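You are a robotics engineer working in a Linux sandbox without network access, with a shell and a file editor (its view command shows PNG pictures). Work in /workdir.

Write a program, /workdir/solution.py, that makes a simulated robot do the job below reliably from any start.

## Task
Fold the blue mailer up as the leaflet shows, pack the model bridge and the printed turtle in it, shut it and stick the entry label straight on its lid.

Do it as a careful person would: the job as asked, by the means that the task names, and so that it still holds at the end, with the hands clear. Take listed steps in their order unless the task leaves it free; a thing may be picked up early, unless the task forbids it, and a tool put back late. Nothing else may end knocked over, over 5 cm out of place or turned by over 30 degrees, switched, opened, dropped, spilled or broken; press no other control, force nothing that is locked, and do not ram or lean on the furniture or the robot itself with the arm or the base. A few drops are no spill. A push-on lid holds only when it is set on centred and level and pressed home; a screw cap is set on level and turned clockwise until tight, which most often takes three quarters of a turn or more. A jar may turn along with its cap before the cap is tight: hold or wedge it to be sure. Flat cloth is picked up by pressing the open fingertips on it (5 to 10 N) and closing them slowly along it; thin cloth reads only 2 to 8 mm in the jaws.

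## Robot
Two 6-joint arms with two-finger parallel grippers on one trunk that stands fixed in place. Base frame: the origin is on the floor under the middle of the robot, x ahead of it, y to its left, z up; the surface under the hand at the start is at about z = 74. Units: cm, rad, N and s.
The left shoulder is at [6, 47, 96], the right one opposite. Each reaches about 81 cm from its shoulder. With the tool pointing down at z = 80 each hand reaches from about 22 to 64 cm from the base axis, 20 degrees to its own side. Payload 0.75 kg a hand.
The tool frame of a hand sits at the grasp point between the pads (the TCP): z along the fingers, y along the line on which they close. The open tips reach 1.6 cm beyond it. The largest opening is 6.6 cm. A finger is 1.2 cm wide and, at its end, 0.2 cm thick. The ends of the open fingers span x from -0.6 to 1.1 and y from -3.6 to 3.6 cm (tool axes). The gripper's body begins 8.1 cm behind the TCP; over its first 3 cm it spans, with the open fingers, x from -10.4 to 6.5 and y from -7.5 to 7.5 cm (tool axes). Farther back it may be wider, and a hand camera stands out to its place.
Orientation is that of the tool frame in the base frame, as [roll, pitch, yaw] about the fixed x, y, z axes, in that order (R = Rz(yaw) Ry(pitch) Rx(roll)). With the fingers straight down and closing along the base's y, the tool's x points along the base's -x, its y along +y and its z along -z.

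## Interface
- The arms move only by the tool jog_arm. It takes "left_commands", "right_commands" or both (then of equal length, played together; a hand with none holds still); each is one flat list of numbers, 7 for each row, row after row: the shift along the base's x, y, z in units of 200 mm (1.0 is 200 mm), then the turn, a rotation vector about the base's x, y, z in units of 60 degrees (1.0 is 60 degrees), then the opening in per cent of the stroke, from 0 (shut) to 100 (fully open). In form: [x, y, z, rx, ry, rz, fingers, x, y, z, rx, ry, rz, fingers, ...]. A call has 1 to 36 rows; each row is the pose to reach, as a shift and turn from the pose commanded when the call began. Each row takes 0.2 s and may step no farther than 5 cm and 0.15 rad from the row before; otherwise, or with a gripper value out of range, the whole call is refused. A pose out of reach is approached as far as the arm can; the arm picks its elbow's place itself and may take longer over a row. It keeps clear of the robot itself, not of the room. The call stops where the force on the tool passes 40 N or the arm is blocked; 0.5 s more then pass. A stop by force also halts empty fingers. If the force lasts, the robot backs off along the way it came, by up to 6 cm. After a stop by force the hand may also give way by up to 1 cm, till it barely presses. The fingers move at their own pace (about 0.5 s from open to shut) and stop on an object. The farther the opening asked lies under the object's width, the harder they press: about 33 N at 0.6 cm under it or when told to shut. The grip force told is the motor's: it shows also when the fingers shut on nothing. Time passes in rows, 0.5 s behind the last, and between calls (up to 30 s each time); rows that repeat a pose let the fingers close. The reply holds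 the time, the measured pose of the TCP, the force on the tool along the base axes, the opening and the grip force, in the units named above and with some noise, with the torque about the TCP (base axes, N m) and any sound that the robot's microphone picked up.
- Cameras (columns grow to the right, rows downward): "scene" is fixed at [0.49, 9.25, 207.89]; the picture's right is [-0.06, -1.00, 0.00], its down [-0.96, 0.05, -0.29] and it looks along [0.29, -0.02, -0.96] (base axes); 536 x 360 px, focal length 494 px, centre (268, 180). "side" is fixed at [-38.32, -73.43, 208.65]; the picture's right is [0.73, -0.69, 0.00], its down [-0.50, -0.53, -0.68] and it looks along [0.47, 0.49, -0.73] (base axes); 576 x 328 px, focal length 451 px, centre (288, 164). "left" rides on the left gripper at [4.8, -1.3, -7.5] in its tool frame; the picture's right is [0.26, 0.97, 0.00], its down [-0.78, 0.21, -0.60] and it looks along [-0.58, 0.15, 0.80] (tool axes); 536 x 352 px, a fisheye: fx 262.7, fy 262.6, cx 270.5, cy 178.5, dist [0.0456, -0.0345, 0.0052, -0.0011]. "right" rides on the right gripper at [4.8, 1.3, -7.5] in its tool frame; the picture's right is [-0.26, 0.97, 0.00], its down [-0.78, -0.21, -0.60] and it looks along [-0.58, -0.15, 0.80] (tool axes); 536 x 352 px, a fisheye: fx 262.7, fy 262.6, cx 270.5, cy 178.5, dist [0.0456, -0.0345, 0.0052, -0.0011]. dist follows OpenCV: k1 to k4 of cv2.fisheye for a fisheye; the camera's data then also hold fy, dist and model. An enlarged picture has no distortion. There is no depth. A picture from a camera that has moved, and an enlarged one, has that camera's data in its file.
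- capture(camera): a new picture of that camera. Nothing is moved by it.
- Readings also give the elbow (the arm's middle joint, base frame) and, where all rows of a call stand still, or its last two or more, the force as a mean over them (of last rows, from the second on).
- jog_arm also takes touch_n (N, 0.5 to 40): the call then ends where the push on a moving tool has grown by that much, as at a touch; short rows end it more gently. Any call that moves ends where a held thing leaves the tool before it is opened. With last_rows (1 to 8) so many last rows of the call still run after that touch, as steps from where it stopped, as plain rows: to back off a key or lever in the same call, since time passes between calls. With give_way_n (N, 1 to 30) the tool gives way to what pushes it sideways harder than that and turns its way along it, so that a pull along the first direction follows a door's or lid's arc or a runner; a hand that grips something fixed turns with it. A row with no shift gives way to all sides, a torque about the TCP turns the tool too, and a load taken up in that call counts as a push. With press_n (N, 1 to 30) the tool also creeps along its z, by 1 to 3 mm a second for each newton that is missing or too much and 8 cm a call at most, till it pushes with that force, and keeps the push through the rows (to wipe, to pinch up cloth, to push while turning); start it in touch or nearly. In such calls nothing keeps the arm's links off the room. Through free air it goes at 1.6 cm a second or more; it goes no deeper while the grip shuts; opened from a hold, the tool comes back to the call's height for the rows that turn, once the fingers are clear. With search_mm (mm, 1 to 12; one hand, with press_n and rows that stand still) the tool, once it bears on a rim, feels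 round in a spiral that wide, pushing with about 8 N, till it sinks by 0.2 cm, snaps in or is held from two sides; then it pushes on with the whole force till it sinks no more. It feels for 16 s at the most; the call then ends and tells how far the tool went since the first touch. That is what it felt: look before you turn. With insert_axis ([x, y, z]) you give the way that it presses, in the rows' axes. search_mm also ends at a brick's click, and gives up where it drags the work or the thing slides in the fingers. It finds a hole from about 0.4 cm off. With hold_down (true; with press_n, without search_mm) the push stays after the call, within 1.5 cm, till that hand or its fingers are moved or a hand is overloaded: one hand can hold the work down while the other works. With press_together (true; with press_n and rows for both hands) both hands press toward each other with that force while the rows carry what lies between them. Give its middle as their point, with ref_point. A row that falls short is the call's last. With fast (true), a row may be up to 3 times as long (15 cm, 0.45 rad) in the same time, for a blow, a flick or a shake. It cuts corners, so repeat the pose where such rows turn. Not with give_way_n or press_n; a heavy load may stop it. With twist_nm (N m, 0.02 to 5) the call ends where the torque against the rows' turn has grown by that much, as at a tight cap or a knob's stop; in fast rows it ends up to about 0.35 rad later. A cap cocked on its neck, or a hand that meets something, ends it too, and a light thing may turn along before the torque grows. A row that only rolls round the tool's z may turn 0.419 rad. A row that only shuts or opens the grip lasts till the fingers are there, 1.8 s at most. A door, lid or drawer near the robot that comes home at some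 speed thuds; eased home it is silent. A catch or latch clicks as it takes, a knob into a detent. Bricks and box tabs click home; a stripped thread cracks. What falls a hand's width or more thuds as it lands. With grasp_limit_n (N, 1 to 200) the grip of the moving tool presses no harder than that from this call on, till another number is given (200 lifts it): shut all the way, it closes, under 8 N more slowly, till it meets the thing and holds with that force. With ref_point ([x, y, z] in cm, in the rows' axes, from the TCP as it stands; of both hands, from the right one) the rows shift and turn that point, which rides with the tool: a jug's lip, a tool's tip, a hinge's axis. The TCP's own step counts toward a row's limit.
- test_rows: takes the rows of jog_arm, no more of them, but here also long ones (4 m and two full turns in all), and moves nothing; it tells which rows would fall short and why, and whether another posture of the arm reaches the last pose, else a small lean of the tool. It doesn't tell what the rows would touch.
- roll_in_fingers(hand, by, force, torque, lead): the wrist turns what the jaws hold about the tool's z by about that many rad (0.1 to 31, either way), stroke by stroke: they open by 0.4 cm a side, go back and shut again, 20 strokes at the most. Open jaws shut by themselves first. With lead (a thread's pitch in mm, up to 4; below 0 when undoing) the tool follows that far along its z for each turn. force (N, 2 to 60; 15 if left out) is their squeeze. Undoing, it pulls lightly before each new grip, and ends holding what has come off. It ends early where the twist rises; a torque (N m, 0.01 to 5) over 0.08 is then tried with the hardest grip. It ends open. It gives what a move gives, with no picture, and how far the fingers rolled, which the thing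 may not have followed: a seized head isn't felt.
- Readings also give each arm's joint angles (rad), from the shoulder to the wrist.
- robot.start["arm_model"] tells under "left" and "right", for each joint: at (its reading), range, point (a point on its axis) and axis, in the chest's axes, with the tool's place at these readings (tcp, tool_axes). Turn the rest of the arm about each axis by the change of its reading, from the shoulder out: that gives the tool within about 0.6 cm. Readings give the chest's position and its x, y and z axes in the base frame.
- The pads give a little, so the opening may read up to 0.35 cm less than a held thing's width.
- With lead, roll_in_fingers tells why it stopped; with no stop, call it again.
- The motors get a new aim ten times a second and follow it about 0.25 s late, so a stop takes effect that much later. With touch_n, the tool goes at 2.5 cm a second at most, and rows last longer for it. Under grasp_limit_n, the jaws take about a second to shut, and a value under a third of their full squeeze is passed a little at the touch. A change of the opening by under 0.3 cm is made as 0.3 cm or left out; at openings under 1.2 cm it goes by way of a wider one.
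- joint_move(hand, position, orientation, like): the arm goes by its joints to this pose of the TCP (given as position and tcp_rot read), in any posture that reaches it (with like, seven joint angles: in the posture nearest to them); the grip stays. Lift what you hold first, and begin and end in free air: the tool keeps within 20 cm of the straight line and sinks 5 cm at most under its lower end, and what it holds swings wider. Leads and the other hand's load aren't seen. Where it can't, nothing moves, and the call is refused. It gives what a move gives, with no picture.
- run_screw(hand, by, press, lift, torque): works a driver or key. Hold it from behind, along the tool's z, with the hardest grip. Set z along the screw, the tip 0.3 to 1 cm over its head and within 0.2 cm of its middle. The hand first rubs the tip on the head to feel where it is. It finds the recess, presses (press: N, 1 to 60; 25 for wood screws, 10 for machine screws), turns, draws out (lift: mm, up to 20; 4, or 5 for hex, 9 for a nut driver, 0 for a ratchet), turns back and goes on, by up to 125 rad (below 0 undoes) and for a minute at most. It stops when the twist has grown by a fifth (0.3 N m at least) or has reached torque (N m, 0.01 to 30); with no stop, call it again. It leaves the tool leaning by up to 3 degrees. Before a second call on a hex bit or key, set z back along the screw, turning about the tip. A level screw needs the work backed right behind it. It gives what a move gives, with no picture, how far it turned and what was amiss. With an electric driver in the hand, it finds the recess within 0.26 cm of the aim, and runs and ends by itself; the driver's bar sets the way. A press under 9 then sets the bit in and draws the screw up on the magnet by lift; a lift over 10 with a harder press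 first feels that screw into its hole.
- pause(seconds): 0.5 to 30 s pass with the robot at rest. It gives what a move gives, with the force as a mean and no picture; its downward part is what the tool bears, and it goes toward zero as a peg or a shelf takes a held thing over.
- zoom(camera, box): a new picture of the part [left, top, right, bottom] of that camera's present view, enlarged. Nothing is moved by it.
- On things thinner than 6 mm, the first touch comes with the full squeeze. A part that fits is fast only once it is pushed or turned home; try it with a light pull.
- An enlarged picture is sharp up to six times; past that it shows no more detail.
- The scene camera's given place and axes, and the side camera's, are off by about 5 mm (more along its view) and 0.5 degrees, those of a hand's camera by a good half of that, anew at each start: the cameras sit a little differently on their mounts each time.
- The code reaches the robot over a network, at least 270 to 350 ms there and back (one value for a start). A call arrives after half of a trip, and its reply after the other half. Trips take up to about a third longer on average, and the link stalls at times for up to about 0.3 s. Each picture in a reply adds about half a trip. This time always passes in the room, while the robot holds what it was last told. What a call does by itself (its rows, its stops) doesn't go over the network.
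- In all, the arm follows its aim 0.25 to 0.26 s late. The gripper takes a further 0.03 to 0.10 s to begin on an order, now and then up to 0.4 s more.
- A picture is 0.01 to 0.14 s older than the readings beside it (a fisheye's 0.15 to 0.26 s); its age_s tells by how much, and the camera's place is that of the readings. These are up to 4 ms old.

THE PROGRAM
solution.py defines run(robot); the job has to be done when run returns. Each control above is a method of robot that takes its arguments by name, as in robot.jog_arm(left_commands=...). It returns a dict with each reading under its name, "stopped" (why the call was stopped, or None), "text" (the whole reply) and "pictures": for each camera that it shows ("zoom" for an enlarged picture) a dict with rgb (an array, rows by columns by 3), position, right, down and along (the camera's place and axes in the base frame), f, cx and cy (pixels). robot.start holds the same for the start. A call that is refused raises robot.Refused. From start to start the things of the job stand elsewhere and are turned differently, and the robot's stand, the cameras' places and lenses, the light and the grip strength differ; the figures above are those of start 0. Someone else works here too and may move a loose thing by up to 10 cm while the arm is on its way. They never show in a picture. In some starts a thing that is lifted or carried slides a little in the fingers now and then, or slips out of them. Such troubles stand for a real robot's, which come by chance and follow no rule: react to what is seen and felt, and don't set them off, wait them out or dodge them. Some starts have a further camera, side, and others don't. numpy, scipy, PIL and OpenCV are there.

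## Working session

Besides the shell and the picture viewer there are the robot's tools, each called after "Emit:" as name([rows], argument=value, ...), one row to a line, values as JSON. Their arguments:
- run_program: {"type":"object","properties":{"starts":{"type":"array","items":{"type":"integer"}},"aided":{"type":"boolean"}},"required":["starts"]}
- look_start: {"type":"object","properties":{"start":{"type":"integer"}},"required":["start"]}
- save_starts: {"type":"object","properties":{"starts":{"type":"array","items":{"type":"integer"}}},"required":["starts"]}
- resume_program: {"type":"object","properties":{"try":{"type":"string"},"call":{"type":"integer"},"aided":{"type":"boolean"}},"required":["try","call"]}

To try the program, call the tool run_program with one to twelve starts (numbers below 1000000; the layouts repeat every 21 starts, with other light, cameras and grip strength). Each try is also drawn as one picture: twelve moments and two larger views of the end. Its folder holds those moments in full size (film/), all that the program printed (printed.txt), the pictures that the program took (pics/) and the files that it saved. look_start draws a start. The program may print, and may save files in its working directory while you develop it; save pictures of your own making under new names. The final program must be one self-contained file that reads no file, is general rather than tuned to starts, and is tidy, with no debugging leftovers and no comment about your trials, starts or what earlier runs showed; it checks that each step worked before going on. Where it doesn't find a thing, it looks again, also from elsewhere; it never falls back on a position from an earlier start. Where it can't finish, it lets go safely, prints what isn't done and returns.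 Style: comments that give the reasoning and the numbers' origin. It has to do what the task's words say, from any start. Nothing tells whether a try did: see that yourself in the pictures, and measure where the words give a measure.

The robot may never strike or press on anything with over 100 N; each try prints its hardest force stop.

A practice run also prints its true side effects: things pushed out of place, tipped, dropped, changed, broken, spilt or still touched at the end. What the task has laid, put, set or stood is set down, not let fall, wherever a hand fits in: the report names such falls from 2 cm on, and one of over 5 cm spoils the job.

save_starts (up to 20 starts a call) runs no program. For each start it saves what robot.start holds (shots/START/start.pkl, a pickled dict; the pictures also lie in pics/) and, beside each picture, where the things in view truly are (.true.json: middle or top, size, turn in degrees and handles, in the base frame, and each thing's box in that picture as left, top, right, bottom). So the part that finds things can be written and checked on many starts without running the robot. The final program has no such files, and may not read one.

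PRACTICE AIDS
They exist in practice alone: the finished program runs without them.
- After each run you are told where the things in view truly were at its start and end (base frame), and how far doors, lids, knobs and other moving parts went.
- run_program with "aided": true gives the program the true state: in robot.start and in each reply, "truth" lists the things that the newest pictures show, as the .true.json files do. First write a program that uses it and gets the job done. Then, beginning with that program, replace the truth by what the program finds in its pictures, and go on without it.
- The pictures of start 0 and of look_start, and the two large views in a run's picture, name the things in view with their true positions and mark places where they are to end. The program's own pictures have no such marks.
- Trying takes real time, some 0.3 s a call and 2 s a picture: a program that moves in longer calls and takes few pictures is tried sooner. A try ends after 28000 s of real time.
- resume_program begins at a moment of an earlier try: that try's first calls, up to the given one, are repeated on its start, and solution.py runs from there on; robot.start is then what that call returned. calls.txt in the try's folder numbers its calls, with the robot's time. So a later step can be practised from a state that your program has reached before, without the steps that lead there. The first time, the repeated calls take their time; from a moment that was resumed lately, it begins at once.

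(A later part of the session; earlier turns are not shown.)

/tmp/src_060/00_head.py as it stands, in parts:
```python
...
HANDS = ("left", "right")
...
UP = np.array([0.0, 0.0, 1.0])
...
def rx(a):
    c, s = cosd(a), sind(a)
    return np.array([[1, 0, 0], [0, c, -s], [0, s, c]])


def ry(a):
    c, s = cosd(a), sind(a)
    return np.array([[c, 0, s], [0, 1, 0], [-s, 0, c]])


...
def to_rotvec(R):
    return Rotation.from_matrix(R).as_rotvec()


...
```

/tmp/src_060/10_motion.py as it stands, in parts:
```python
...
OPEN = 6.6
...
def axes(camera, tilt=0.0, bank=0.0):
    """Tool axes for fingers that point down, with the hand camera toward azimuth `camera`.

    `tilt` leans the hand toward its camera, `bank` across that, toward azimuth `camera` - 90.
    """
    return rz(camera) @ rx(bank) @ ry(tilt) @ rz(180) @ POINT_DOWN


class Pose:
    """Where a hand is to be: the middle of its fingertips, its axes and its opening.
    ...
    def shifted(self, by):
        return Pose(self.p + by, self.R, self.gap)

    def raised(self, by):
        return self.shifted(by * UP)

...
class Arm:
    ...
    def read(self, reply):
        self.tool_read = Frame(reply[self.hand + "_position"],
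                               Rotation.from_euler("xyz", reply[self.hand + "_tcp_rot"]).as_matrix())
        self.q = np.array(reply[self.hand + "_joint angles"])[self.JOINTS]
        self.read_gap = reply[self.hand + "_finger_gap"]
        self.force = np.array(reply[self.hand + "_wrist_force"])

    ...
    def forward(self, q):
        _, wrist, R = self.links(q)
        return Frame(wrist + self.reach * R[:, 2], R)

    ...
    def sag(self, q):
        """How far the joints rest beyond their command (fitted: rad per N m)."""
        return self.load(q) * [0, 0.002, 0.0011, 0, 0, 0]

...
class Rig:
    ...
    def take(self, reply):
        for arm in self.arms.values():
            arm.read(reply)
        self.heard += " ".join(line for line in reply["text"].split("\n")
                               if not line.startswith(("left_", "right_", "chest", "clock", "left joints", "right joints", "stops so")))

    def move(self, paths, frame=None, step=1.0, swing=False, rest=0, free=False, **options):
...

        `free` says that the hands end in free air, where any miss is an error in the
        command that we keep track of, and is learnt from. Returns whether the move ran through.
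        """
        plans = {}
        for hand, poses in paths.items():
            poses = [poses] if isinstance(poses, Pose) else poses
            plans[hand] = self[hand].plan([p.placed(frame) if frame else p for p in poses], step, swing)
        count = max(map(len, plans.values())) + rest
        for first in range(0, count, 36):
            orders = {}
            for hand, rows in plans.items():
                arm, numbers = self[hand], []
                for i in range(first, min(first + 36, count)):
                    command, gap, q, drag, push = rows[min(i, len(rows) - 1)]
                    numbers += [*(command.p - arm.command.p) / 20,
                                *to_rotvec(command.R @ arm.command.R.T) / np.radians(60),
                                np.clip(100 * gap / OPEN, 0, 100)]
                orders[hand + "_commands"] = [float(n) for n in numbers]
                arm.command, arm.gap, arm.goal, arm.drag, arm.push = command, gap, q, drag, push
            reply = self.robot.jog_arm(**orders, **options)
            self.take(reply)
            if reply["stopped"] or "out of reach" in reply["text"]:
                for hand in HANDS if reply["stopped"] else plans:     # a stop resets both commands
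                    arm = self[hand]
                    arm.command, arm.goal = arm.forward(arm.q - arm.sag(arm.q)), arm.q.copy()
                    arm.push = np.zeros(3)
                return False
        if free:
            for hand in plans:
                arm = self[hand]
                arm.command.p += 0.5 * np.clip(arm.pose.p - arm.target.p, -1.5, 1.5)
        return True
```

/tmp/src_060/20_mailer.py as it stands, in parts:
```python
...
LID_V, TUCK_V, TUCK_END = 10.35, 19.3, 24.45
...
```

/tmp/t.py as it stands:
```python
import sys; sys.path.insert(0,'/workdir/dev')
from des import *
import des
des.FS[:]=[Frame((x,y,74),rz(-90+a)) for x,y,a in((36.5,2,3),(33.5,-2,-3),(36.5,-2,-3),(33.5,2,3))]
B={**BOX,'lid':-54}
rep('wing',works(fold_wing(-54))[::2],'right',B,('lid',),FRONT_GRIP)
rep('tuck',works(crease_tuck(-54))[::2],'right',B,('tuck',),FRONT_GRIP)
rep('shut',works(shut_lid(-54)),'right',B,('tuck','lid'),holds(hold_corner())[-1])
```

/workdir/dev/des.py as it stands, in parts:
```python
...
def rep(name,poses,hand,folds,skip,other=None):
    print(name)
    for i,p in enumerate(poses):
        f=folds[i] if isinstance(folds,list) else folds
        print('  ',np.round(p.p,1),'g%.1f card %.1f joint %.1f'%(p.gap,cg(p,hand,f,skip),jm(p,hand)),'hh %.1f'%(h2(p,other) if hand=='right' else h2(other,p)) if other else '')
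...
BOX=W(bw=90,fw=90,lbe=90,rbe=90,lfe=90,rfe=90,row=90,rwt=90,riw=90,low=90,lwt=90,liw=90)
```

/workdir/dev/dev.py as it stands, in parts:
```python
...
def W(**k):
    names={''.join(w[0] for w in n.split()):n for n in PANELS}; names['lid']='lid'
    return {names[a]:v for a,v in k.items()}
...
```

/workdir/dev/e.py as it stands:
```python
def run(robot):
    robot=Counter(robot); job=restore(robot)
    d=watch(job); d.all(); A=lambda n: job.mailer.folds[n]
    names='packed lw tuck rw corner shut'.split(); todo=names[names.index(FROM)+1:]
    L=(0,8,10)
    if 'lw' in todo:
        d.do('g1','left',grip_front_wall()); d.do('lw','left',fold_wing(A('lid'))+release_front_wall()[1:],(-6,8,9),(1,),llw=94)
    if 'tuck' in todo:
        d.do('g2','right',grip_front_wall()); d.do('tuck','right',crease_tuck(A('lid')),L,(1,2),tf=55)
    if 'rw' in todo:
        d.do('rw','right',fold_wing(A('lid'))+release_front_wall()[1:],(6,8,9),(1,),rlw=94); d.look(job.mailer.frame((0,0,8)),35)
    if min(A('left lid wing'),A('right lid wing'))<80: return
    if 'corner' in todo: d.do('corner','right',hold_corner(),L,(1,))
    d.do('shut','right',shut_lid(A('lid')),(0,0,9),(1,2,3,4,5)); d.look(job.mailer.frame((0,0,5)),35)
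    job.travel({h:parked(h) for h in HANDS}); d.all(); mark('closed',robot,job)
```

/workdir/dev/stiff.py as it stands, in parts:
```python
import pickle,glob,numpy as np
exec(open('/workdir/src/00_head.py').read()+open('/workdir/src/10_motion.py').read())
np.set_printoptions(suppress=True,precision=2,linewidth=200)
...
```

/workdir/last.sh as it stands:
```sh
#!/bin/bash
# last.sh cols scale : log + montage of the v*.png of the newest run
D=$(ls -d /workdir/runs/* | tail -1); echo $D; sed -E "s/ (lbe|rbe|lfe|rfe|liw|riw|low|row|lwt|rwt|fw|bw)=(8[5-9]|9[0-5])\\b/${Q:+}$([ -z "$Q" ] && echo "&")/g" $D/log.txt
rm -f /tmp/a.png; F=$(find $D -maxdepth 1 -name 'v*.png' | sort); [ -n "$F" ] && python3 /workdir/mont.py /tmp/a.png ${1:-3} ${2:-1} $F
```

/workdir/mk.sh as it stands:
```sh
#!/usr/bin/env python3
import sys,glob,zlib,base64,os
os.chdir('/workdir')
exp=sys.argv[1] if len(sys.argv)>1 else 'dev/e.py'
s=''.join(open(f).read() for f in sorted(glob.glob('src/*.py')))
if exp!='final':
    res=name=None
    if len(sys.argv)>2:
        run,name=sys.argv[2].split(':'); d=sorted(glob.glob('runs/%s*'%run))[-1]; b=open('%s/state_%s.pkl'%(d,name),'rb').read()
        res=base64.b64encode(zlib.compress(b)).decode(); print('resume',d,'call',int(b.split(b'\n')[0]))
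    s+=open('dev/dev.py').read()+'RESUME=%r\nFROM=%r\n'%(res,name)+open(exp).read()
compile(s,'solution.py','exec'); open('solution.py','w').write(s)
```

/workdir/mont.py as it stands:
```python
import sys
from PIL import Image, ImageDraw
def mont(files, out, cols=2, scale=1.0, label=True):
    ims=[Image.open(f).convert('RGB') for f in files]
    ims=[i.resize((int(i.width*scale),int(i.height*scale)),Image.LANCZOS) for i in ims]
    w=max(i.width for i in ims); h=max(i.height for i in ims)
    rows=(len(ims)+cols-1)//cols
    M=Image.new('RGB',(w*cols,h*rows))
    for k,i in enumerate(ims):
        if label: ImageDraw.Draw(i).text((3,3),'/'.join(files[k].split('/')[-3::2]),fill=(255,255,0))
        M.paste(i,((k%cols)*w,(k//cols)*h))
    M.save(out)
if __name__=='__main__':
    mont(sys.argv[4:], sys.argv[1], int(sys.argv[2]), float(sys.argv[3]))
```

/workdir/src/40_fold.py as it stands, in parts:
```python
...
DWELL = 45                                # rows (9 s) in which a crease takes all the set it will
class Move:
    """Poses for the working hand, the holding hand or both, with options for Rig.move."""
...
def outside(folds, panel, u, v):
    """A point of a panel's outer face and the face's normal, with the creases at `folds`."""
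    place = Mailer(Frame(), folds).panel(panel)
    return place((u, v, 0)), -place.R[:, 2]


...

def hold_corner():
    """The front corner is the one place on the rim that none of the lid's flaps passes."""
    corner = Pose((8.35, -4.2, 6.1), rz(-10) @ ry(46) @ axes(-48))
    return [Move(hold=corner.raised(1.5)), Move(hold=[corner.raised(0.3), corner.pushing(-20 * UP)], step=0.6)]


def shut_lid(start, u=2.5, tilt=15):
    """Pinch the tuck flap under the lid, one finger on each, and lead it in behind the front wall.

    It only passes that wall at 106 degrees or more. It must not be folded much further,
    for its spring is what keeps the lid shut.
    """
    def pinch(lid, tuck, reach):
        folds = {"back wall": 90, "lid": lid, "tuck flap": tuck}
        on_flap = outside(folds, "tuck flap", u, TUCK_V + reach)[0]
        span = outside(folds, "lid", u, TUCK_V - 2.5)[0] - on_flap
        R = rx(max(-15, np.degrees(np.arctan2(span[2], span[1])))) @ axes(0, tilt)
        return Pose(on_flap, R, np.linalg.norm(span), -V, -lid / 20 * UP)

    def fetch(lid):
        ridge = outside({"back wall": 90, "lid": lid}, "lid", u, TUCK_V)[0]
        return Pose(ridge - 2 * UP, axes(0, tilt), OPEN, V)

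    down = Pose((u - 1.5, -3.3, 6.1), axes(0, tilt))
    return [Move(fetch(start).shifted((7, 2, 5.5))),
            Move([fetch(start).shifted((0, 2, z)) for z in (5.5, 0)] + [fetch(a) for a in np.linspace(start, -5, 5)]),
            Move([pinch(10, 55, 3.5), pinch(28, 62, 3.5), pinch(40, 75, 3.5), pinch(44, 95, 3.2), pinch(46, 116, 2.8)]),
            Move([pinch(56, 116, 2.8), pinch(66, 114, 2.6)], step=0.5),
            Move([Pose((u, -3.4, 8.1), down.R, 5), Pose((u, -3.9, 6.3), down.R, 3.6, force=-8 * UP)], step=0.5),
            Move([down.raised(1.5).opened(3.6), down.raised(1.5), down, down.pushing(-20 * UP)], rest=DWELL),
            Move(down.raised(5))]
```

Emit:
resume_program(try="058_start12", call=259, aided=true)

```text
start 12: the program ran to its end; ended at 694 s after 75 calls; force stops 1, the hardest at 41 N; side effects: cp box lid is still touched; cp box flap is still touched; picture: runs/061_start12/film.png
truly, at the start (base frame, cm): blue mailer middle [38.9, 7.0, 74.1], turned -106.0 degrees; model bridge middle [53.2, 34.7, 74.9], turned 105.0 degrees; blue mailer inside top [39.3, 6.9, 74.3], turned -106.0 degrees; printed turtle middle [43.7, 44.1, 74.8], turned 39.0 degrees; entry label middle [61.0, -20.6, 81.5], turned -99.0 degrees; blue mailer left inner wall middle [43.9, 24.3, 74.1], turned to -0.0 degrees (shut 90.0, open 0.0); blue mailer left wall top middle [43.1, 21.3, 74.1], turned to -0.0 degrees (shut 90.0, open 0.0); blue mailer left front ear middle [34.8, 19.1, 74.1], turned to -0.0 degrees (shut 90.0, open 0.0); blue mailer right front ear middle [28.9, -1.0, 74.1], turned to -0.0 degrees (shut 90.0, open 0.0); blue mailer left outer wall middle [42.2, 18.2, 74.1], turned to -0.0 degrees (shut 90.0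, open 0.0); blue mailer right outer wall middle [35.6, -4.2, 74.1], turned to -0.0 degrees (shut 90.0, open 0.0); blue mailer right wall top middle [34.7, -7.3, 74.1], turned to -0.0 degrees (shut 90.0, open 0.0); blue mailer right inner wall middle [33.9, -10.3, 74.1], turned to -0.0 degrees (shut 90.0, open 0.0); blue mailer front wall middle [31.7, 9.1, 74.1], turned to 0.0 degrees (shut 90.0, open 0.0); blue mailer right back ear middle [43.0, -5.1, 74.1], turned to 0.0 degrees (shut 90.0, open 0.0); blue mailer left back ear middle [48.9, 15.0, 74.1], turned to 0.0 degrees (shut 90.0, open 0.0)
truly, at the end (base frame, cm): blue mailer middle [27.1, -44.7, 89.2], turned -151.0 degrees; model bridge middle [29.0, -40.3, 90.4], turned 28.0 degrees; blue mailer inside top [27.3, -45.0, 89.4], turned -151.0 degrees; printed turtle middle [23.8, -44.6, 89.9], turned -62.0 degrees; entry label middle [61.0, -20.6, 81.5], turned -99.0 degrees; blue mailer lid middle [28.8, -49.3, 99.6], turned to -9.6 degrees (shut 90.0, open 0.0); blue mailer tuck flap middle [28.6, -49.3, 101.6], turned to 172.0 degrees (shut 90.0, open 0.0); blue mailer back wall middle [29.1, -48.7, 92.3], turned to 90.1 degrees (shut 90.0, open 0.0); blue mailer right lid wing middle [21.1, -51.3, 99.2], turned to 89.4 degrees (shut 90.0, open 0.0); blue mailer right wall top middle [19.2, -48.8, 94.2], turned to 93.4 degrees (shut 90.0, open 0.0); blue mailer right back ear middle [20.7, -51.1, 91.4], turned to 89.4 degrees (shut 90.0, open 0.0); blue mailer right inner wall middle [19.8, -48.6, 91.5], turned to 85.9 degrees (shut 90.0, open 0.0); blue mailer right outer wall middle [19.1, -49.0, 91.4], turned to 89.5 degrees (shut 90.0, open 0.0); blue mailer left lid wing middle [34.5, -43.8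, 100.3], turned to 91.6 degrees (shut 90.0, open 0.0); blue mailer front wall middle [24.6, -40.6, 91.8], turned to 90.5 degrees (shut 90.0, open 0.0); blue mailer left wall top middle [34.0, -40.5, 95.5], turned to 93.7 degrees (shut 90.0, open 0.0)
truly, parts that move: blue mailer left inner wall turns from 90 (shut) to 0 (open) degrees: -0 at the start, -0 to 86.1 on the way, 85.5 at the end; blue mailer left wall top turns from 90 (shut) to 0 (open) degrees: -0 at the start, -0 to 94.3 on the way, 93.7 at the end; blue mailer left front ear turns from 90 (shut) to 0 (open) degrees: -0 at the start, -0 to 89.4 on the way, 89.4 at the end; blue mailer right front ear turns from 90 (shut) to 0 (open) degrees: -0 at the start, -0 to 89.4 on the way, 89.4 at the end; blue mailer left outer wall turns from 90 (shut) to 0 (open) degrees: -0 at the start, -0 to 89.6 on the way, 89.6 at the end; blue mailer right outer wall turns from 90 (shut) to 0 (open) degrees: -0 at the start, -0 to 89.5 on the way, 89.5 at the end; blue mailer right wall top turns from 90 (shut) to 0 (open) degrees: -0 at the start, -0 to 94.2 on the way, 93.4 at the end; blue mailer right inner wall turns from 90 (shut) to 0 (open) degrees: -0 at the start, -0 to 85.9 on the way, 85.9 at the end
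```

```bash
cd /workdir && Q=1 ./last.sh 2 1
```

```text
/workdir/runs/061_start12
  S  [35.2, -0.1, 74.1] -90.0 0 llw=24 l=-54
  S g1 [35.1, 0.3, 74.2] -89.0 0 llw=24 l=-54
== mark g1 270
l [-4.4  7.8  8.7] err [ 0.3 -0.   0.1] F [-5 -6  4] g2.2
  Z 1 [35.1, 0.3, 74.2] -89.0 0 llw=154 l=-59
  S lw [35.6, 0.4, 74.1] -89.0 0 llw=92 l=-59
== mark lw 279
  S g2 [35.5, 0.1, 74.1] -89.0 0 llw=92 l=-59
== mark g2 285
r [ 3.5 13.3 11. ] err [-0.1  0.  -0.1] F [ 4 -5  1] g0.2
  Z 1 [35.5, 0.1, 74.1] -89.0 0 l=-59 tf=2
r [ 3.5 11.4 11. ] err [-0.3  0.   1.2] F [  9 -10  26] g0.3
  Z 2 [35.4, 0.2, 74.2] -87.0 0 bw=84 l=-43 rlw=-9 tf=103
  S tuck [35.4, 0.2, 74.2] -87.0 0 llw=92 l=-43 tf=56
== mark tuck 295
r [4.4 7.1 9.3] err [ 0.1  0.2 -0.1] F [ 4 -4  3] g2.3
  Z 1 [35.4, 0.2, 74.2] -88.0 0 l=-51 rlw=151 tf=56
  S rw [36.3, 0.1, 74.1] -89.0 0 llw=92 l=-51 rlw=90 tf=56
== mark rw 304
l [-8.4 -4.2  6.1] err [-0.2 -0.1 -0. ] F [-3 -2 20] g0.0
  Z 1 [36.3, 0.1, 74.2] -89.0 0 llw=92 rlw=90
  S corner [36.3, 0.1, 74.2] -89.0 0 llw=92 l=-49 rlw=90 tf=56
== mark corner 311
r [ 2.5  2.3 12.7] err [ 0.4  0.4 -0.1] F [-8  9 -1] g6.6
  Z 1 [36.6, -0.1, 74.2] -90.0 0 llw=92 l=-7 rlw=90 tf=56
r [ 2.5 -1.3  9.9] err [0.5 1.5 2.1] F [ 5 -1 16] g4.9
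  Z 2 [36.5, -0.2, 74.1] -90.0 0 llw=92 l=20 rlw=90 tf=80
r [ 2.5 -2.4  7.7] err [0.3 0.6 1.2] F [12 -7 20] g5.4
  Z 3 [36.6, -0.1, 74.1] -90.0 0 llw=92 l=53 rlw=90 tf=72
  !! 4 stopped in row 12 (right hand): the force on the tool passed its limit at 41 N (the readings are from after the stop); the commanded pose is now the measured one
r [ 2.5 -0.6 10.8] err [0. 0. 0.] F [-1  3  5] g6.1
  Z 4 [36.2, -0.4, 74.2] -92.0 0 llw=92 l=15 rlw=90 tf=88
r [ 1.  -3.3  6.1] err [2.4 4.6 1.2] F [13  6 32] g1.2
  Z 5 [34.2, -1.0, 74.1] -103.0 0 llw=92 l=7 rlw=90 tf=172
  S shut [34.7, -0.7, 76.7] -105.0 33 llw=92 l=-38 rlw=89 tf=172
== mark shut 327
  S  [27.1, -44.7, 89.2] -151.0 5 llw=92 l=-10 rlw=89 tf=172
== mark closed 334
```

```bash
cd /workdir
python3 - <<'E'
s=open('src/40_fold.py').read()
s=s.replace('''        ridge = outside({"back wall": 90, "lid": lid}, "lid", u, TUCK_V)[0]
        return Pose(ridge - 2 * UP, axes(0, tilt), OPEN, V)
''','''        ridge = outside({"back wall": 90, "lid": lid}, "lid", u, TUCK_V)[0]
        R = rx(np.interp(lid, [10, 50], [0, -15])) @ axes(0, tilt)
        return Pose(ridge - rx(max(lid, 0)) @ UP * np.interp(lid, [-50, 20], [2.2, 1.6]), R, OPEN, V)
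''')
s=s.replace("np.linspace(start, -5, 5)","np.linspace(start, 50, 10)")
s=s.replace("pinch(10, 55, 3.5), pinch(28, 62, 3.5), pinch(40, 75, 3.5), pinch(44, 95, 3.2)","pinch(47, 52, 3.5), pinch(44, 75, 3.5), pinch(44, 95, 3.2)")
open('src/40_fold.py','w').write(s)
E
./mk.sh dev/e.py 061:corner && OMP_NUM_THREADS=1 python3 dev/dry.py 12 36.3 0 -89
```

```text
resume runs/061_start12 call 311
dry ok 31 s
```

Emit:
resume_program(try="061_start12", call=311, aided=true)

```text
start 12: the program ran to its end; ended at 694 s after 26 calls; force stops 0; side effects: none; picture: runs/062_start12/film.png
truly, at the start (base frame, cm): blue mailer middle [38.9, 7.0, 74.1], turned -106.0 degrees; model bridge middle [53.2, 34.7, 74.9], turned 105.0 degrees; blue mailer inside top [39.3, 6.9, 74.3], turned -106.0 degrees; printed turtle middle [43.7, 44.1, 74.8], turned 39.0 degrees; entry label middle [61.0, -20.6, 81.5], turned -99.0 degrees; blue mailer left inner wall middle [43.9, 24.3, 74.1], turned to -0.0 degrees (shut 90.0, open 0.0); blue mailer left wall top middle [43.1, 21.3, 74.1], turned to -0.0 degrees (shut 90.0, open 0.0); blue mailer left front ear middle [34.8, 19.1, 74.1], turned to -0.0 degrees (shut 90.0, open 0.0); blue mailer right front ear middle [28.9, -1.0, 74.1], turned to -0.0 degrees (shut 90.0, open 0.0); blue mailer left outer wall middle [42.2, 18.2, 74.1], turned to -0.0 degrees (shut 90.0, open 0.0); blue mailer right outer wall middle [35.6, -4.2, 74.1], turned to -0.0 degrees (shut 90.0, open 0.0); blue mailer right wall top middle [34.7, -7.3, 74.1], turned to -0.0 degrees (shut 90.0, open 0.0); blue mailer right inner wall middle [33.9, -10.3, 74.1], turned to -0.0 degrees (shut 90.0, open 0.0); blue mailer front wall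 middle [31.7, 9.1, 74.1], turned to 0.0 degrees (shut 90.0, open 0.0); blue mailer right back ear middle [43.0, -5.1, 74.1], turned to 0.0 degrees (shut 90.0, open 0.0); blue mailer left back ear middle [48.9, 15.0, 74.1], turned to 0.0 degrees (shut 90.0, open 0.0)
truly, at the end (base frame, cm): blue mailer middle [37.4, 0.1, 74.1], turned -89.0 degrees; model bridge middle [37.0, 2.7, 75.2], turned 93.0 degrees; blue mailer inside top [37.8, 0.1, 74.3], turned -89.0 degrees; printed turtle middle [37.8, -3.9, 75.1], turned -1.0 degrees; entry label middle [61.0, -20.6, 81.5], turned -99.0 degrees
truly, parts that move: blue mailer left inner wall turns from 90 (shut) to 0 (open) degrees: -0 at the start, -0 to 86.1 on the way, 85.3 at the end; blue mailer left wall top turns from 90 (shut) to 0 (open) degrees: -0 at the start, -0 to 94 on the way, 93.9 at the end; blue mailer left front ear turns from 90 (shut) to 0 (open) degrees: -0 at the start, -0 to 89.4 on the way, 89.4 at the end; blue mailer right front ear turns from 90 (shut) to 0 (open) degrees: -0 at the start, -0 to 89.4 on the way, 89.4 at the end; blue mailer left outer wall turns from 90 (shut) to 0 (open) degrees: -0 at the start, -0 to 89.5 on the way, 89.5 at the end; blue mailer right outer wall turns from 90 (shut) to 0 (open) degrees: -0 at the start, -0 to 89.5 on the way, 89.5 at the end; blue mailer right wall top turns from 90 (shut) to 0 (open) degrees: -0 at the start, -0 to 94.2 on the way, 93.5 at the end; blue mailer right inner wall turns from 90 (shut) to 0 (open) degrees: -0 at the start, -0 to 85.8 on the way, 85.8 at the end
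```

```bash
cd /workdir && Q=1 ./last.sh 2 1
```

```text
/workdir/runs/062_start12
  S  [36.3, 0.1, 74.2] -89.0 0 llw=92 l=-49 rlw=90 tf=56
r [ 2.5 -4.1 11.5] err [0.3 0.6 0.2] F [ 6 -4  1] g6.6
  Z 1 [36.5, -0.2, 74.2] -90.0 1 llw=92 l=46 rlw=90 tf=56
r [ 2.5 -1.3  9.9] err [ 0.  -0.3 -0.1] F [-8  4  0] g3.1
  Z 2 [37.8, 0.0, 74.1] -86.0 0 llw=92 l=56 rlw=90 tf=77
r [ 2.5 -2.4  7.7] err [ 0.2 -0.1 -0.4] F [0 0 4] g3.1
  Z 3 [38.1, 0.0, 74.1] -85.0 0 llw=92 l=74 rlw=90 tf=66
r [ 2.5 -3.9  6.3] err [0.3 0.3 0.1] F [ 1  0 16] g3.5
  Z 4 [37.4, -0.3, 74.1] -87.0 0 llw=92 l=86 rlw=90 tf=36
r [ 1.  -3.3  6.1] err [-0.   0.2  0.3] F [ 2 -2 23] g0.0
  Z 5 [37.4, 0.2, 74.1] -89.0 0 llw=92 l=87 rlw=90 tf=24
  S shut [37.4, 0.1, 74.1] -89.0 0 llw=92 l=54 rlw=90 tf=42
== mark shut 332
  S  [37.4, 0.1, 74.1] -89.0 0 llw=92 l=54 rlw=90 tf=42
== mark closed 337
```

```bash
cd /workdir && cat runs/058*/log.txt | tail -22 | sed -E "s/ (lbe|rbe|lfe|rfe|liw|riw|low|row|lwt|rwt|fw|bw)=(8[5-9]|9[0-5])\b//g"
```

```text
  Z 1 [33.5, -4.8, 74.2] -89.0 1 llw=155 l=-4 rlw=43
  S lw [33.5, -4.8, 74.2] -89.0 1 llw=92 l=-4 rlw=43
== mark lw 289
l [-8.3 -4.2  6.1] err [-0.2 -0.1  0. ] F [-4 -3 21] g0.0
  Z 1 [33.5, -4.8, 74.2] -89.0 1 llw=92 l=-3 rlw=43
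  S corner [33.5, -4.8, 74.2] -89.0 1 llw=92 l=-3 rlw=43
== mark corner 295
  S tuck [33.9, -5.0, 74.2] -88.0 0 llw=92 l=5 rlw=43 tf=47
== mark tuck 301
  !! 1 stopped in row 17 (right hand): the held thing left the tool; the commanded pose is now the measured one
r [ 2.8 -0.3 11.1] err [0. 0. 0.] F [0 0 0] g2.9
  Z 1 [33.7, -5.1, 74.1] -89.0 0 llw=92 l=30 rlw=32 tf=126
r [ 2.5 -2.4  7.7] err [ 0.1  0.  -0.3] F [-1  1  5] g3.1
  Z 2 [33.7, -5.1, 74.2] -89.0 0 llw=92 l=66 rlw=-6 tf=122
r [ 2.5 -3.9  6.3] err [0.1 0.7 0.6] F [ 6  0 25] g3.6
  Z 3 [33.5, -5.3, 74.1] -91.0 0 llw=92 l=80 rlw=-20 tf=98
r [ 1.  -3.3  6.1] err [-0.4  0.4  1.4] F [ 4 -2 36] g0.0
  Z 4 [35.0, -4.5, 74.1] -88.0 0 llw=92 l=82 tf=96
  S shut [34.8, -4.8, 74.2] -88.0 0 llw=92 l=82 rlw=-20 tf=96
== mark shut 316
  S  [34.8, -4.8, 74.2] -88.0 0 llw=92 l=82 riw=84 rlw=-20 tf=96
== mark closed 321
```

View /tmp/a.png

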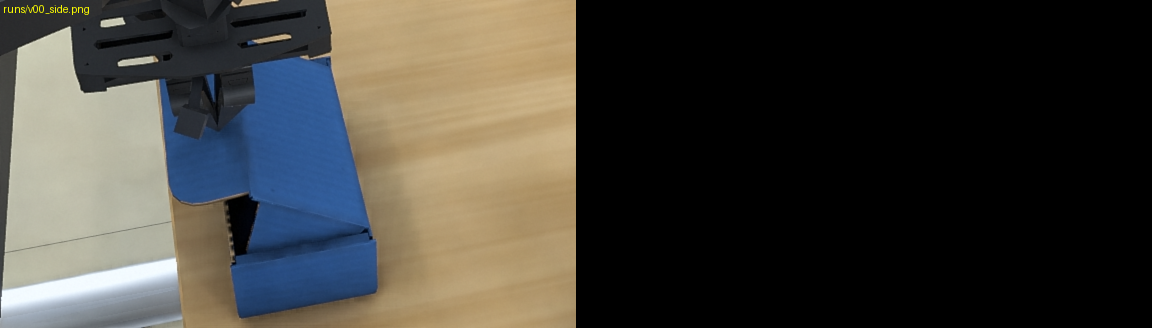

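```bash
cd /workdir
python3 - <<'E'
s=open('src/40_fold.py').read()
e=s.index('def shut_lid')
s=s[:e]+'''def shut_lid(start, u=1.0, tilt=22):
    """Pinch the tuck flap under the lid, one finger on each, and lead it in behind the front wall.

    The flap only folds under the fingertip while the lid is being pushed shut and resists.
    It passes the wall at 106 degrees or more, but must not be folded much further,
    for its spring is what keeps the lid shut.
    """
    def fetch(lid):
        ridge = outside({"back wall": 90, "lid": lid}, "lid", u, TUCK_V)[0]
        R = rx(np.interp(lid, [-10, 25], [0, -22])) @ axes(0, tilt)
        return Pose(ridge - rx(max(lid, 0)) @ UP * np.interp(lid, [-50, 10], [2.2, 1.4]), R, OPEN, V, -3 * V)

    def pinch(lid, tuck, lean, slack=0.0):
        folds = {"back wall": 90, "lid": lid, "tuck flap": tuck}
        on_flap = outside(folds, "tuck flap", u, TUCK_V + 4.2)[0]
        on_lid, normal = outside(folds, "lid", u, TUCK_V)
        gap = (on_lid - on_flap) @ normal / (rx(lean) @ V @ normal)
        return Pose(on_flap, rx(lean) @ axes(0, tilt), min(gap + slack, OPEN), -V, -2 * UP)

    def press(v, z, lean, gap, force):
        return Pose((u, v, z), rx(lean) @ axes(0, tilt), gap, V, -force * UP)

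    return [Move(fetch(start).shifted((8, 2, 5.5))),
            Move([fetch(start).shifted((0, 2, z)) for z in (5.5, 0)] + [fetch(a) for a in np.linspace(start, 30, 9)]),
            Move([pinch(30, 50, -22), pinch(37, 66, -15, 0.7), pinch(43, 82, -5, 0.7), pinch(47, 98, 5, 0.3)], step=0.5),
            Move([pinch(48, 120, 18)], step=0.4),
            Move([pinch(56, 120, 25), pinch(64, 118, 30)], step=0.5),
            Move([press(0.4, 7.9, 19, 4.9, 5), press(0.2, 7.5, 3, 5.7, 5), press(-1.5, 6.3, 0, 4.2, 8)], step=0.4),
            Move([press(-1.5, 7.6, 0, 4.2, 0), press(-3.3, 7.6, 0, 0, 0), press(-3.3, 6.1, 0, 0, 20)], rest=DWELL),
            Move(press(-3.3, 11, 0, 0, 0))]


'''
open('src/40_fold.py','w').write(s)
s=open('src/10_motion.py').read()
a=s.index('        count = max(map(len, plans.values())) + rest'); b=s.index('        if free:')
s=s[:a]+'''        count = max(map(len, plans.values())) + rest
        first = 0
        while first < count:
            orders = {}
            for hand, rows in plans.items():
                arm, numbers = self[hand], []
                for i in range(first, min(first + 36, count)):
                    command, gap, q, drag, push = rows[min(i, len(rows) - 1)]
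                    numbers += [*(command.p - arm.command.p) / 20,
                                *to_rotvec(command.R @ arm.command.R.T) / np.radians(60),
                                np.clip(100 * gap / OPEN, 0, 100)]
                orders[hand + "_commands"] = [float(n) for n in numbers]
                arm.command, arm.gap, arm.goal, arm.drag, arm.push = command, gap, q, drag, push
            reply = self.robot.jog_arm(**orders, **options)
            self.take(reply)
            first += 36
            if reply["stopped"] or "out of reach" in reply["text"]:
                for hand in HANDS if reply["stopped"] else plans:     # a stop resets both commands
                    arm = self[hand]
                    arm.command, arm.goal = arm.forward(arm.q - arm.sag(arm.q)), arm.q.copy()
                    arm.push = np.zeros(3)
                return False
'''+s[b:]
E
sed -i 's/(0,0,9),(1,2,3,4,5))/(0,0,9),(1,2,3,4,5,6))/' dev/e.py
OMP_NUM_THREADS=1 python3 /tmp/t.py | sed -n '28,50p';./mk.sh dev/e.py 061:corner && OMP_NUM_THREADS=1 python3 dev/dry.py 12 36.3 0 -89
```

```text
   [ 1.   3.3 12.9] g6.6 card 6.7 joint 4.1 hh 6.2
   [ 1.   1.7 13.5] g6.6 card 7.0 joint 4.1 hh 6.2
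   [ 1.   0.4 14. ] g6.6 card 7.1 joint 3.9 hh 6.0
   [ 1.  -0.9 14.1] g6.6 card 6.8 joint 3.5 hh 5.8
   [ 1.  -2.1 13.7] g6.6 card 6.3 joint 3.5 hh 5.8
   [ 1.  -1.5 13.5] g5.3 card 6.3 joint 3.3 hh 5.7
   [ 1.  -1.7 11.3] g6.6 card 4.4 joint 3.8 hh 4.8
   [ 1.  -1.7  9.8] g6.6 card 3.4 joint 4.5 hh 4.5
   [ 1.  -1.4  8.9] g6.1 card 2.2 joint 4.5 hh 4.3
   [ 1.  -0.9  8.4] g4.4 card 1.6 joint 2.7 hh 3.6
   [ 1.  -1.2  7.6] g4.5 card 1.0 joint 2.1 hh 3.1
   [ 1.  -1.3  6.7] g4.7 card 0.2 joint 1.9 hh 2.8
   [ 1.  -1.9  7.1] g4.9 card 0.2 joint 2.2 hh 3.0
   [ 1.  -2.6  7.4] g5.7 card 1.0 joint 4.2 hh 3.5
   [ 1.  -3.6  6.3] g4.2 card 0.8 joint 4.3 hh 2.9
   [ 1.  -3.6  7.6] g4.2 card 1.4 joint 4.6 hh 3.5
   [ 1.  -3.3  7.6] g0.0 card 1.4 joint 4.7 hh 3.8
   [ 1.  -3.3  6.1] g0.0 card 0.8 joint 4.3 hh 3.0
   [ 1.  -3.3 11. ] g0.0 card 4.9 joint 5.4 hh 5.4
resume runs/061_start12 call 311
dry ok 32 s
```

Emit:
resume_program(try="061_start12", call=311, aided=true)

```text
start 12: the program ran to its end; ended at 695 s after 28 calls; force stops 0; side effects: none; picture: runs/063_start12/film.png
truly, at the start (base frame, cm): blue mailer middle [38.9, 7.0, 74.1], turned -106.0 degrees; model bridge middle [53.2, 34.7, 74.9], turned 105.0 degrees; blue mailer inside top [39.3, 6.9, 74.3], turned -106.0 degrees; printed turtle middle [43.7, 44.1, 74.8], turned 39.0 degrees; entry label middle [61.0, -20.6, 81.5], turned -99.0 degrees; blue mailer left inner wall middle [43.9, 24.3, 74.1], turned to -0.0 degrees (shut 90.0, open 0.0); blue mailer left wall top middle [43.1, 21.3, 74.1], turned to -0.0 degrees (shut 90.0, open 0.0); blue mailer left front ear middle [34.8, 19.1, 74.1], turned to -0.0 degrees (shut 90.0, open 0.0); blue mailer right front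 ear middle [28.9, -1.0, 74.1], turned to -0.0 degrees (shut 90.0, open 0.0); blue mailer left outer wall middle [42.2, 18.2, 74.1], turned to -0.0 degrees (shut 90.0, open 0.0); blue mailer right outer wall middle [35.6, -4.2, 74.1], turned to -0.0 degrees (shut 90.0, open 0.0); blue mailer right wall top middle [34.7, -7.3, 74.1], turned to -0.0 degrees (shut 90.0, open 0.0); blue mailer right inner wall middle [33.9, -10.3, 74.1], turned to -0.0 degrees (shut 90.0, open 0.0); blue mailer front wall middle [31.7, 9.1, 74.1], turned to 0.0 degrees (shut 90.0, open 0.0); blue mailer right back ear middle [43.0, -5.1, 74.1], turned to 0.0 degrees (shut 90.0, open 0.0); blue mailer left back ear middle [48.9, 15.0, 74.1], turned to 0.0 degrees (shut 90.0, open 0.0)
truly, at the end (base frame, cm): blue mailer middle [37.2, -0.4, 74.1], turned -88.0 degrees; model bridge middle [36.9, 2.2, 75.2], turned 94.0 degrees; blue mailer inside top [37.6, -0.4, 74.3], turned -88.0 degrees; printed turtle middle [37.6, -4.5, 75.1], turned 0.0 degrees; entry label middle [61.0, -20.6, 81.5], turned -99.0 degrees
truly, parts that move: blue mailer left inner wall turns from 90 (shut) to 0 (open) degrees: -0 at the start, -0 to 85.4 on the way, 85.4 at the end; blue mailer left wall top turns from 90 (shut) to 0 (open) degrees: -0 at the start, -0 to 94 on the way, 93.9 at the end; blue mailer left front ear turns from 90 (shut) to 0 (open) degrees: -0 at the start, -0 to 89.4 on the way, 89.4 at the end; blue mailer right front ear turns from 90 (shut) to 0 (open) degrees: -0 at the start, -0 to -0 on the way, -0 at the end; blue mailer left outer wall turns from 90 (shut) to 0 (open) degrees: -0 at the start, -0 to 89.5 on the way, 89.5 at the end; blue mailer right outer wall turns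 from 90 (shut) to 0 (open) degrees: -0 at the start, -0 to 89.5 on the way, 89.5 at the end; blue mailer right wall top turns from 90 (shut) to 0 (open) degrees: -0 at the start, -0 to 93.5 on the way, 93.5 at the end; blue mailer right inner wall turns from 90 (shut) to 0 (open) degrees: -0 at the start, -0 to 85.8 on the way, 85.8 at the end
```

```bash
cd /workdir && Q=1 ./last.sh 2 1
```

```text
/workdir/runs/063_start12
  S  [36.3, 0.1, 74.2] -89.0 0 llw=92 l=-49 rlw=90 tf=56
r [ 1.  -2.1 13.7] err [-0.1 -0.6 -0.2] F [-1  1  1] g6.4
  Z 1 [36.5, -0.2, 74.2] -90.0 1 llw=92 l=36 rlw=90 tf=56
r [ 1.  -1.4  8.9] err [ 0.  -0.5 -0. ] F [-6  4  0] g6.1
  Z 2 [36.5, -0.2, 74.1] -91.0 0 llw=92 l=52 rlw=90 tf=89
r [ 1.  -0.9  8.4] err [-0.3 -0.6  0.4] F [-5  3  0] g3.7
  Z 3 [38.1, 0.2, 74.1] -86.0 0 llw=92 l=58 rlw=90 tf=83
r [ 1.  -1.3  6.7] err [ 0.  -0.2 -0.2] F [-1  0  3] g4.8
  Z 4 [38.8, 0.1, 74.1] -85.0 0 llw=92 l=75 rlw=90 tf=72
r [ 1.  -3.6  6.3] err [0.4 0.7 0.3] F [ 1  1 12] g4.3
  Z 5 [37.5, -0.4, 74.1] -89.0 0 llw=92 l=86 rlw=90 tf=43
r [ 1.  -3.3  6.1] err [0.4 0.1 0.3] F [ 5 -3 23] g0.0
  Z 6 [37.2, -0.3, 74.1] -88.0 0 llw=92 l=89 rlw=90
  S shut [37.2, -0.3, 74.1] -88.0 0 llw=92 l=59 rlw=90 tf=19
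== mark shut 334
  S  [37.2, -0.4, 74.1] -88.0 0 llw=92 l=59 rlw=90 tf=19
== mark closed 339
```

```bash
cd /workdir
python3 - <<'E'
s=open('src/40_fold.py').read()
a=s.index('def hold_corner'); b=s.index('def shut_lid')
s=s[:a]+'''RIM_PRESS = Pose((8.5, -0.3, 6.1), ry(48) @ axes(-90), force=-30 * UP)


def hold_rim():
    """Press the middle of a side wall, just outside the wing's way; held at a corner, the box would turn."""
    return [Move(hold=RIM_PRESS.raised(1.2)), Move(hold=[RIM_PRESS.raised(0.3), RIM_PRESS], step=0.6)]


'''+s[b:]
s=s.replace("def shut_lid(start, u=1.0, tilt=22)","def shut_lid(start, u=-0.5, tilt=20)")
s=s.replace("min(gap + slack, OPEN), -V, -2 * UP)","min(gap + slack, OPEN), -V, (0, np.interp(tuck, [60, 98, 120], [0, 4, 2]), -3))")
open('src/40_fold.py','w').write(s)
E
sed -i 's/hold_corner/hold_rim/' dev/e.py /tmp/t.py; cat >> /tmp/t.py <<'E'
for l in (-50,0,30,60): rep('rim',[RIM_PRESS],'left',{**BOX,**W(lid=l,llw=90,rlw=90,tf=56)},('wall',))
E
OMP_NUM_THREADS=1 python3 /tmp/t.py | sed -n '20,24p;32,42p;47,60p';./mk.sh dev/e.py 061:rw && OMP_NUM_THREADS=1 python3 dev/dry.py 12 36.3 0 -89
```

```text
shut
   [ 7.5 10.7 14.3] g6.6 card 8.1 joint 3.6 hh 12.2
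   [-0.5 10.7 14.3] g6.6 card 8.1 joint -2.1 hh 6.8
   [-0.5 10.7  8.8] g6.6 card 2.7 joint -1.2 hh 5.1
   [-0.5  8.7  8.8] g6.6 card 2.4 joint 1.2 hh 4.6
   [-0.5 -2.1 13.7] g6.6 card 6.4 joint 2.7 hh 6.3
   [-0.5 -1.5 13.5] g5.3 card 6.3 joint 2.5 hh 6.4
   [-0.5 -1.7 11.3] g6.6 card 4.4 joint 3.2 hh 6.1
   [-0.5 -1.7  9.8] g6.6 card 3.5 joint 4.0 hh 5.2
   [-0.5 -1.4  8.9] g6.1 card 2.2 joint 4.5 hh 4.6
   [-0.5 -0.9  8.4] g4.4 card 1.6 joint 3.5 hh 4.3
   [-0.5 -1.2  7.6] g4.5 card 1.0 joint 2.9 hh 3.9
   [-0.5 -1.3  6.7] g4.7 card 0.2 joint 2.6 hh 3.6
   [-0.5 -1.9  7.1] g4.9 card 0.2 joint 3.1 hh 3.4
   [-0.5 -2.6  7.4] g5.7 card 1.1 joint 4.4 hh 3.4
   [-0.5 -3.6  6.3] g4.2 card 0.8 joint 4.2 hh 2.8
rim
   [ 8.5 -0.3  6.1] g0.0 card 1.1 joint 4.5 
rim
   [ 8.5 -0.3  6.1] g0.0 card 1.0 joint 4.5 
rim
   [ 8.5 -0.3  6.1] g0.0 card 0.4 joint 4.5 
rim
   [ 8.5 -0.3  6.1] g0.0 card 0.5 joint 4.5 
resume runs/061_start12 call 304
dry ok 39 s
```

Emit:
resume_program(try="061_start12", call=304, aided=true)

```text
start 12: the program ran to its end; ended at 697 s after 34 calls; force stops 0; side effects: cp box left roll is still touched; picture: runs/064_start12/film.png
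truly, at the start (base frame, cm): blue mailer middle [38.9, 7.0, 74.1], turned -106.0 degrees; model bridge middle [53.2, 34.7, 74.9], turned 105.0 degrees; blue mailer inside top [39.3, 6.9, 74.3], turned -106.0 degrees; printed turtle middle [43.7, 44.1, 74.8], turned 39.0 degrees; entry label middle [61.0, -20.6, 81.5], turned -99.0 degrees; blue mailer left inner wall middle [43.9, 24.3, 74.1], turned to -0.0 degrees (shut 90.0, open 0.0); blue mailer left wall top middle [43.1, 21.3, 74.1], turned to -0.0 degrees (shut 90.0, open 0.0); blue mailer left front ear middle [34.8, 19.1, 74.1], turned to -0.0 degrees (shut 90.0, open 0.0); blue mailer right front ear middle [28.9, -1.0, 74.1], turned to -0.0 degrees (shut 90.0, open 0.0); blue mailer left outer wall middle [42.2, 18.2, 74.1], turned to -0.0 degrees (shut 90.0, open 0.0); blue mailer right outer wall middle [35.6, -4.2, 74.1], turned to -0.0 degrees (shut 90.0, open 0.0); blue mailer right wall top middle [34.7, -7.3, 74.1], turned to -0.0 degrees (shut 90.0, open 0.0); blue mailer right inner wall middle [33.9, -10.3, 74.1], turned to -0.0 degrees (shut 90.0, open 0.0); blue mailer front wall middle [31.7, 9.1, 74.1], turned to 0.0 degrees (shut 90.0, open 0.0); blue mailer right back ear middle [43.0, -5.1, 74.1], turned to 0.0 degrees (shut 90.0, open 0.0); blue mailer left back ear middle [48.9, 15.0, 74.1], turned to 0.0 degrees (shut 90.0, open 0.0)
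truly, at the end (base frame, cm): blue mailer middle [28.8, 52.5, 86.3], turned -121.0 degrees; model bridge middle [27.3, 52.3, 86.7], turned 87.0 degrees; blue mailer inside top [29.1, 52.2, 86.3], turned -121.0 degrees; printed turtle middle [27.1, 50.3, 81.1], turned -30.0 degrees; entry label middle [61.0, -20.6, 81.5], turned -99.0 degrees; blue mailer left wall top middle [27.4, 50.0, 96.2], turned to 82.7 degrees (shut 90.0, open 0.0); blue mailer left outer wall middle [28.8, 52.4, 95.6], turned to 89.5 degrees (shut 90.0, open 0.0); blue mailer left lid wing middle [28.5, 51.5, 94.6], turned to 91.7 degrees (shut 90.0, open 0.0); blue mailer left inner wall middle [28.7, 52.1, 95.0], turned to 96.5 degrees (shut 90.0, open 0.0); blue mailer lid middle [26.2, 47.9, 88.0], turned to 91.4 degrees (shut 90.0, open 0.0); blue mailer tuck flap middle [23.7, 52.3, 87.2], turned to 88.1 degrees (shut 90.0, open 0.0); blue mailer front wall middle [23.4, 52.5, 87.2], turned to 89.3 degrees (shut 90.0, open 0.0); blue mailer back wall middle [31.4, 47.8, 87.1], turned to 91.1 degrees (shut 90.0, open 0.0); blue mailer right lid wing middle [26.1, 47.5, 80.0], turned to 88.9 degrees (shut 90.0, open 0.0); blue mailer right inner wall middle [26.1, 48.0, 79.4], turned to 85.8 degrees (shut 90.0, open 0.0); blue mailer right wall top middle [24.8, 45.6, 79.9], turned to 93.5 degrees (shut 90.0, open 0.0)
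truly, parts that move: blue mailer left inner wall turns from 90 (shut) to 0 (open) degrees: -0 at the start, -0 to 96.5 on the way, 96.5 at the end; blue mailer left wall top turns from 90 (shut) to 0 (open) degrees: -0 at the start, -0 to 95.2 on the way, 82.7 at the end; blue mailer left front ear turns from 90 (shut) to 0 (open) degrees: -0 at the start, -0 to 89.4 on the way, 89.4 at the end; blue mailer right front ear turns from 90 (shut) to 0 (open) degrees: -0 at the start, -0 to 89.4 on the way, 89.4 at the end; blue mailer left outer wall turns from 90 (shut) to 0 (open) degrees: -0 at the start, -0 to 89.7 on the way, 89.5 at the end; blue mailer right outer wall turns from 90 (shut) to 0 (open) degrees: -0 at the start, -0 to 89.5 on the way, 89.5 at the end; blue mailer right wall top turns from 90 (shut) to 0 (open) degrees: -0 at the start, -0 to 94.2 on the way, 93.5 at the end; blue mailer right inner wall turns from 90 (shut) to 0 (open) degrees: -0 at the start, -0 to 85.8 on the way, 85.8 at the end
```

```bash
cd /workdir && Q=1 ./last.sh 2 1
```

```text
/workdir/runs/064_start12
  S  [36.3, 0.1, 74.1] -89.0 0 llw=92 l=-51 rlw=90 tf=56
l [-8.5 -0.3  6.1] err [-0.1 -0.  -0. ] F [ 3  2 22] g0.0
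  Z 1 [36.3, 0.1, 74.2] -89.0 1 llw=92 rlw=90
  S corner [36.3, 0.1, 74.2] -89.0 1 llw=92 l=-51 rlw=90 tf=56
== mark corner 315
r [-0.5 -2.1 13.7] err [-0.2 -0.7 -0.1] F [3 0 1] g6.4
  Z 1 [36.3, 0.1, 74.2] -89.0 0 llw=92 l=37 rlw=90 tf=56
r [-0.5 -1.4  8.9] err [0.4 0.5 0.1] F [-9  3  0] g6.3
  Z 2 [36.3, 0.1, 74.1] -89.0 0 llw=92 l=46 rlw=90 tf=104
r [-0.5 -0.9  8.4] err [ 0.3  0.2 -0.1] F [-8  4 -2] g4.3
  Z 3 [36.3, 0.1, 74.1] -89.0 0 llw=92 l=48 rlw=90 tf=125
r [-0.5 -1.3  6.7] err [0.3 0.4 0.1] F [-1 -1  7] g4.7
  Z 4 [36.3, 0.1, 74.1] -89.0 0 llw=92 l=62 rlw=90 tf=124
r [-0.5 -3.6  6.3] err [ 0.7  0.7 -0.4] F [1 1 6] g4.3
  Z 5 [36.3, 0.1, 74.1] -89.0 0 llw=92 l=92 rlw=90 tf=88
r [-0.5 -3.3  6.1] err [ 0.6 -0.2 -0.3] F [ 7 -5 24] g0.0
  Z 6 [36.3, 0.2, 74.1] -89.0 0 liw=84 llw=92 l=92 rlw=90 tf=88
  S shut [36.3, 0.2, 74.1] -89.0 0 liw=84 llw=92 l=92 rlw=90 tf=88
== mark shut 333
  S  [28.8, 52.5, 86.3] -121.0 72 liw=96 llw=92 lwt=83 l=91 rlw=89 tf=88
== mark closed 338
```

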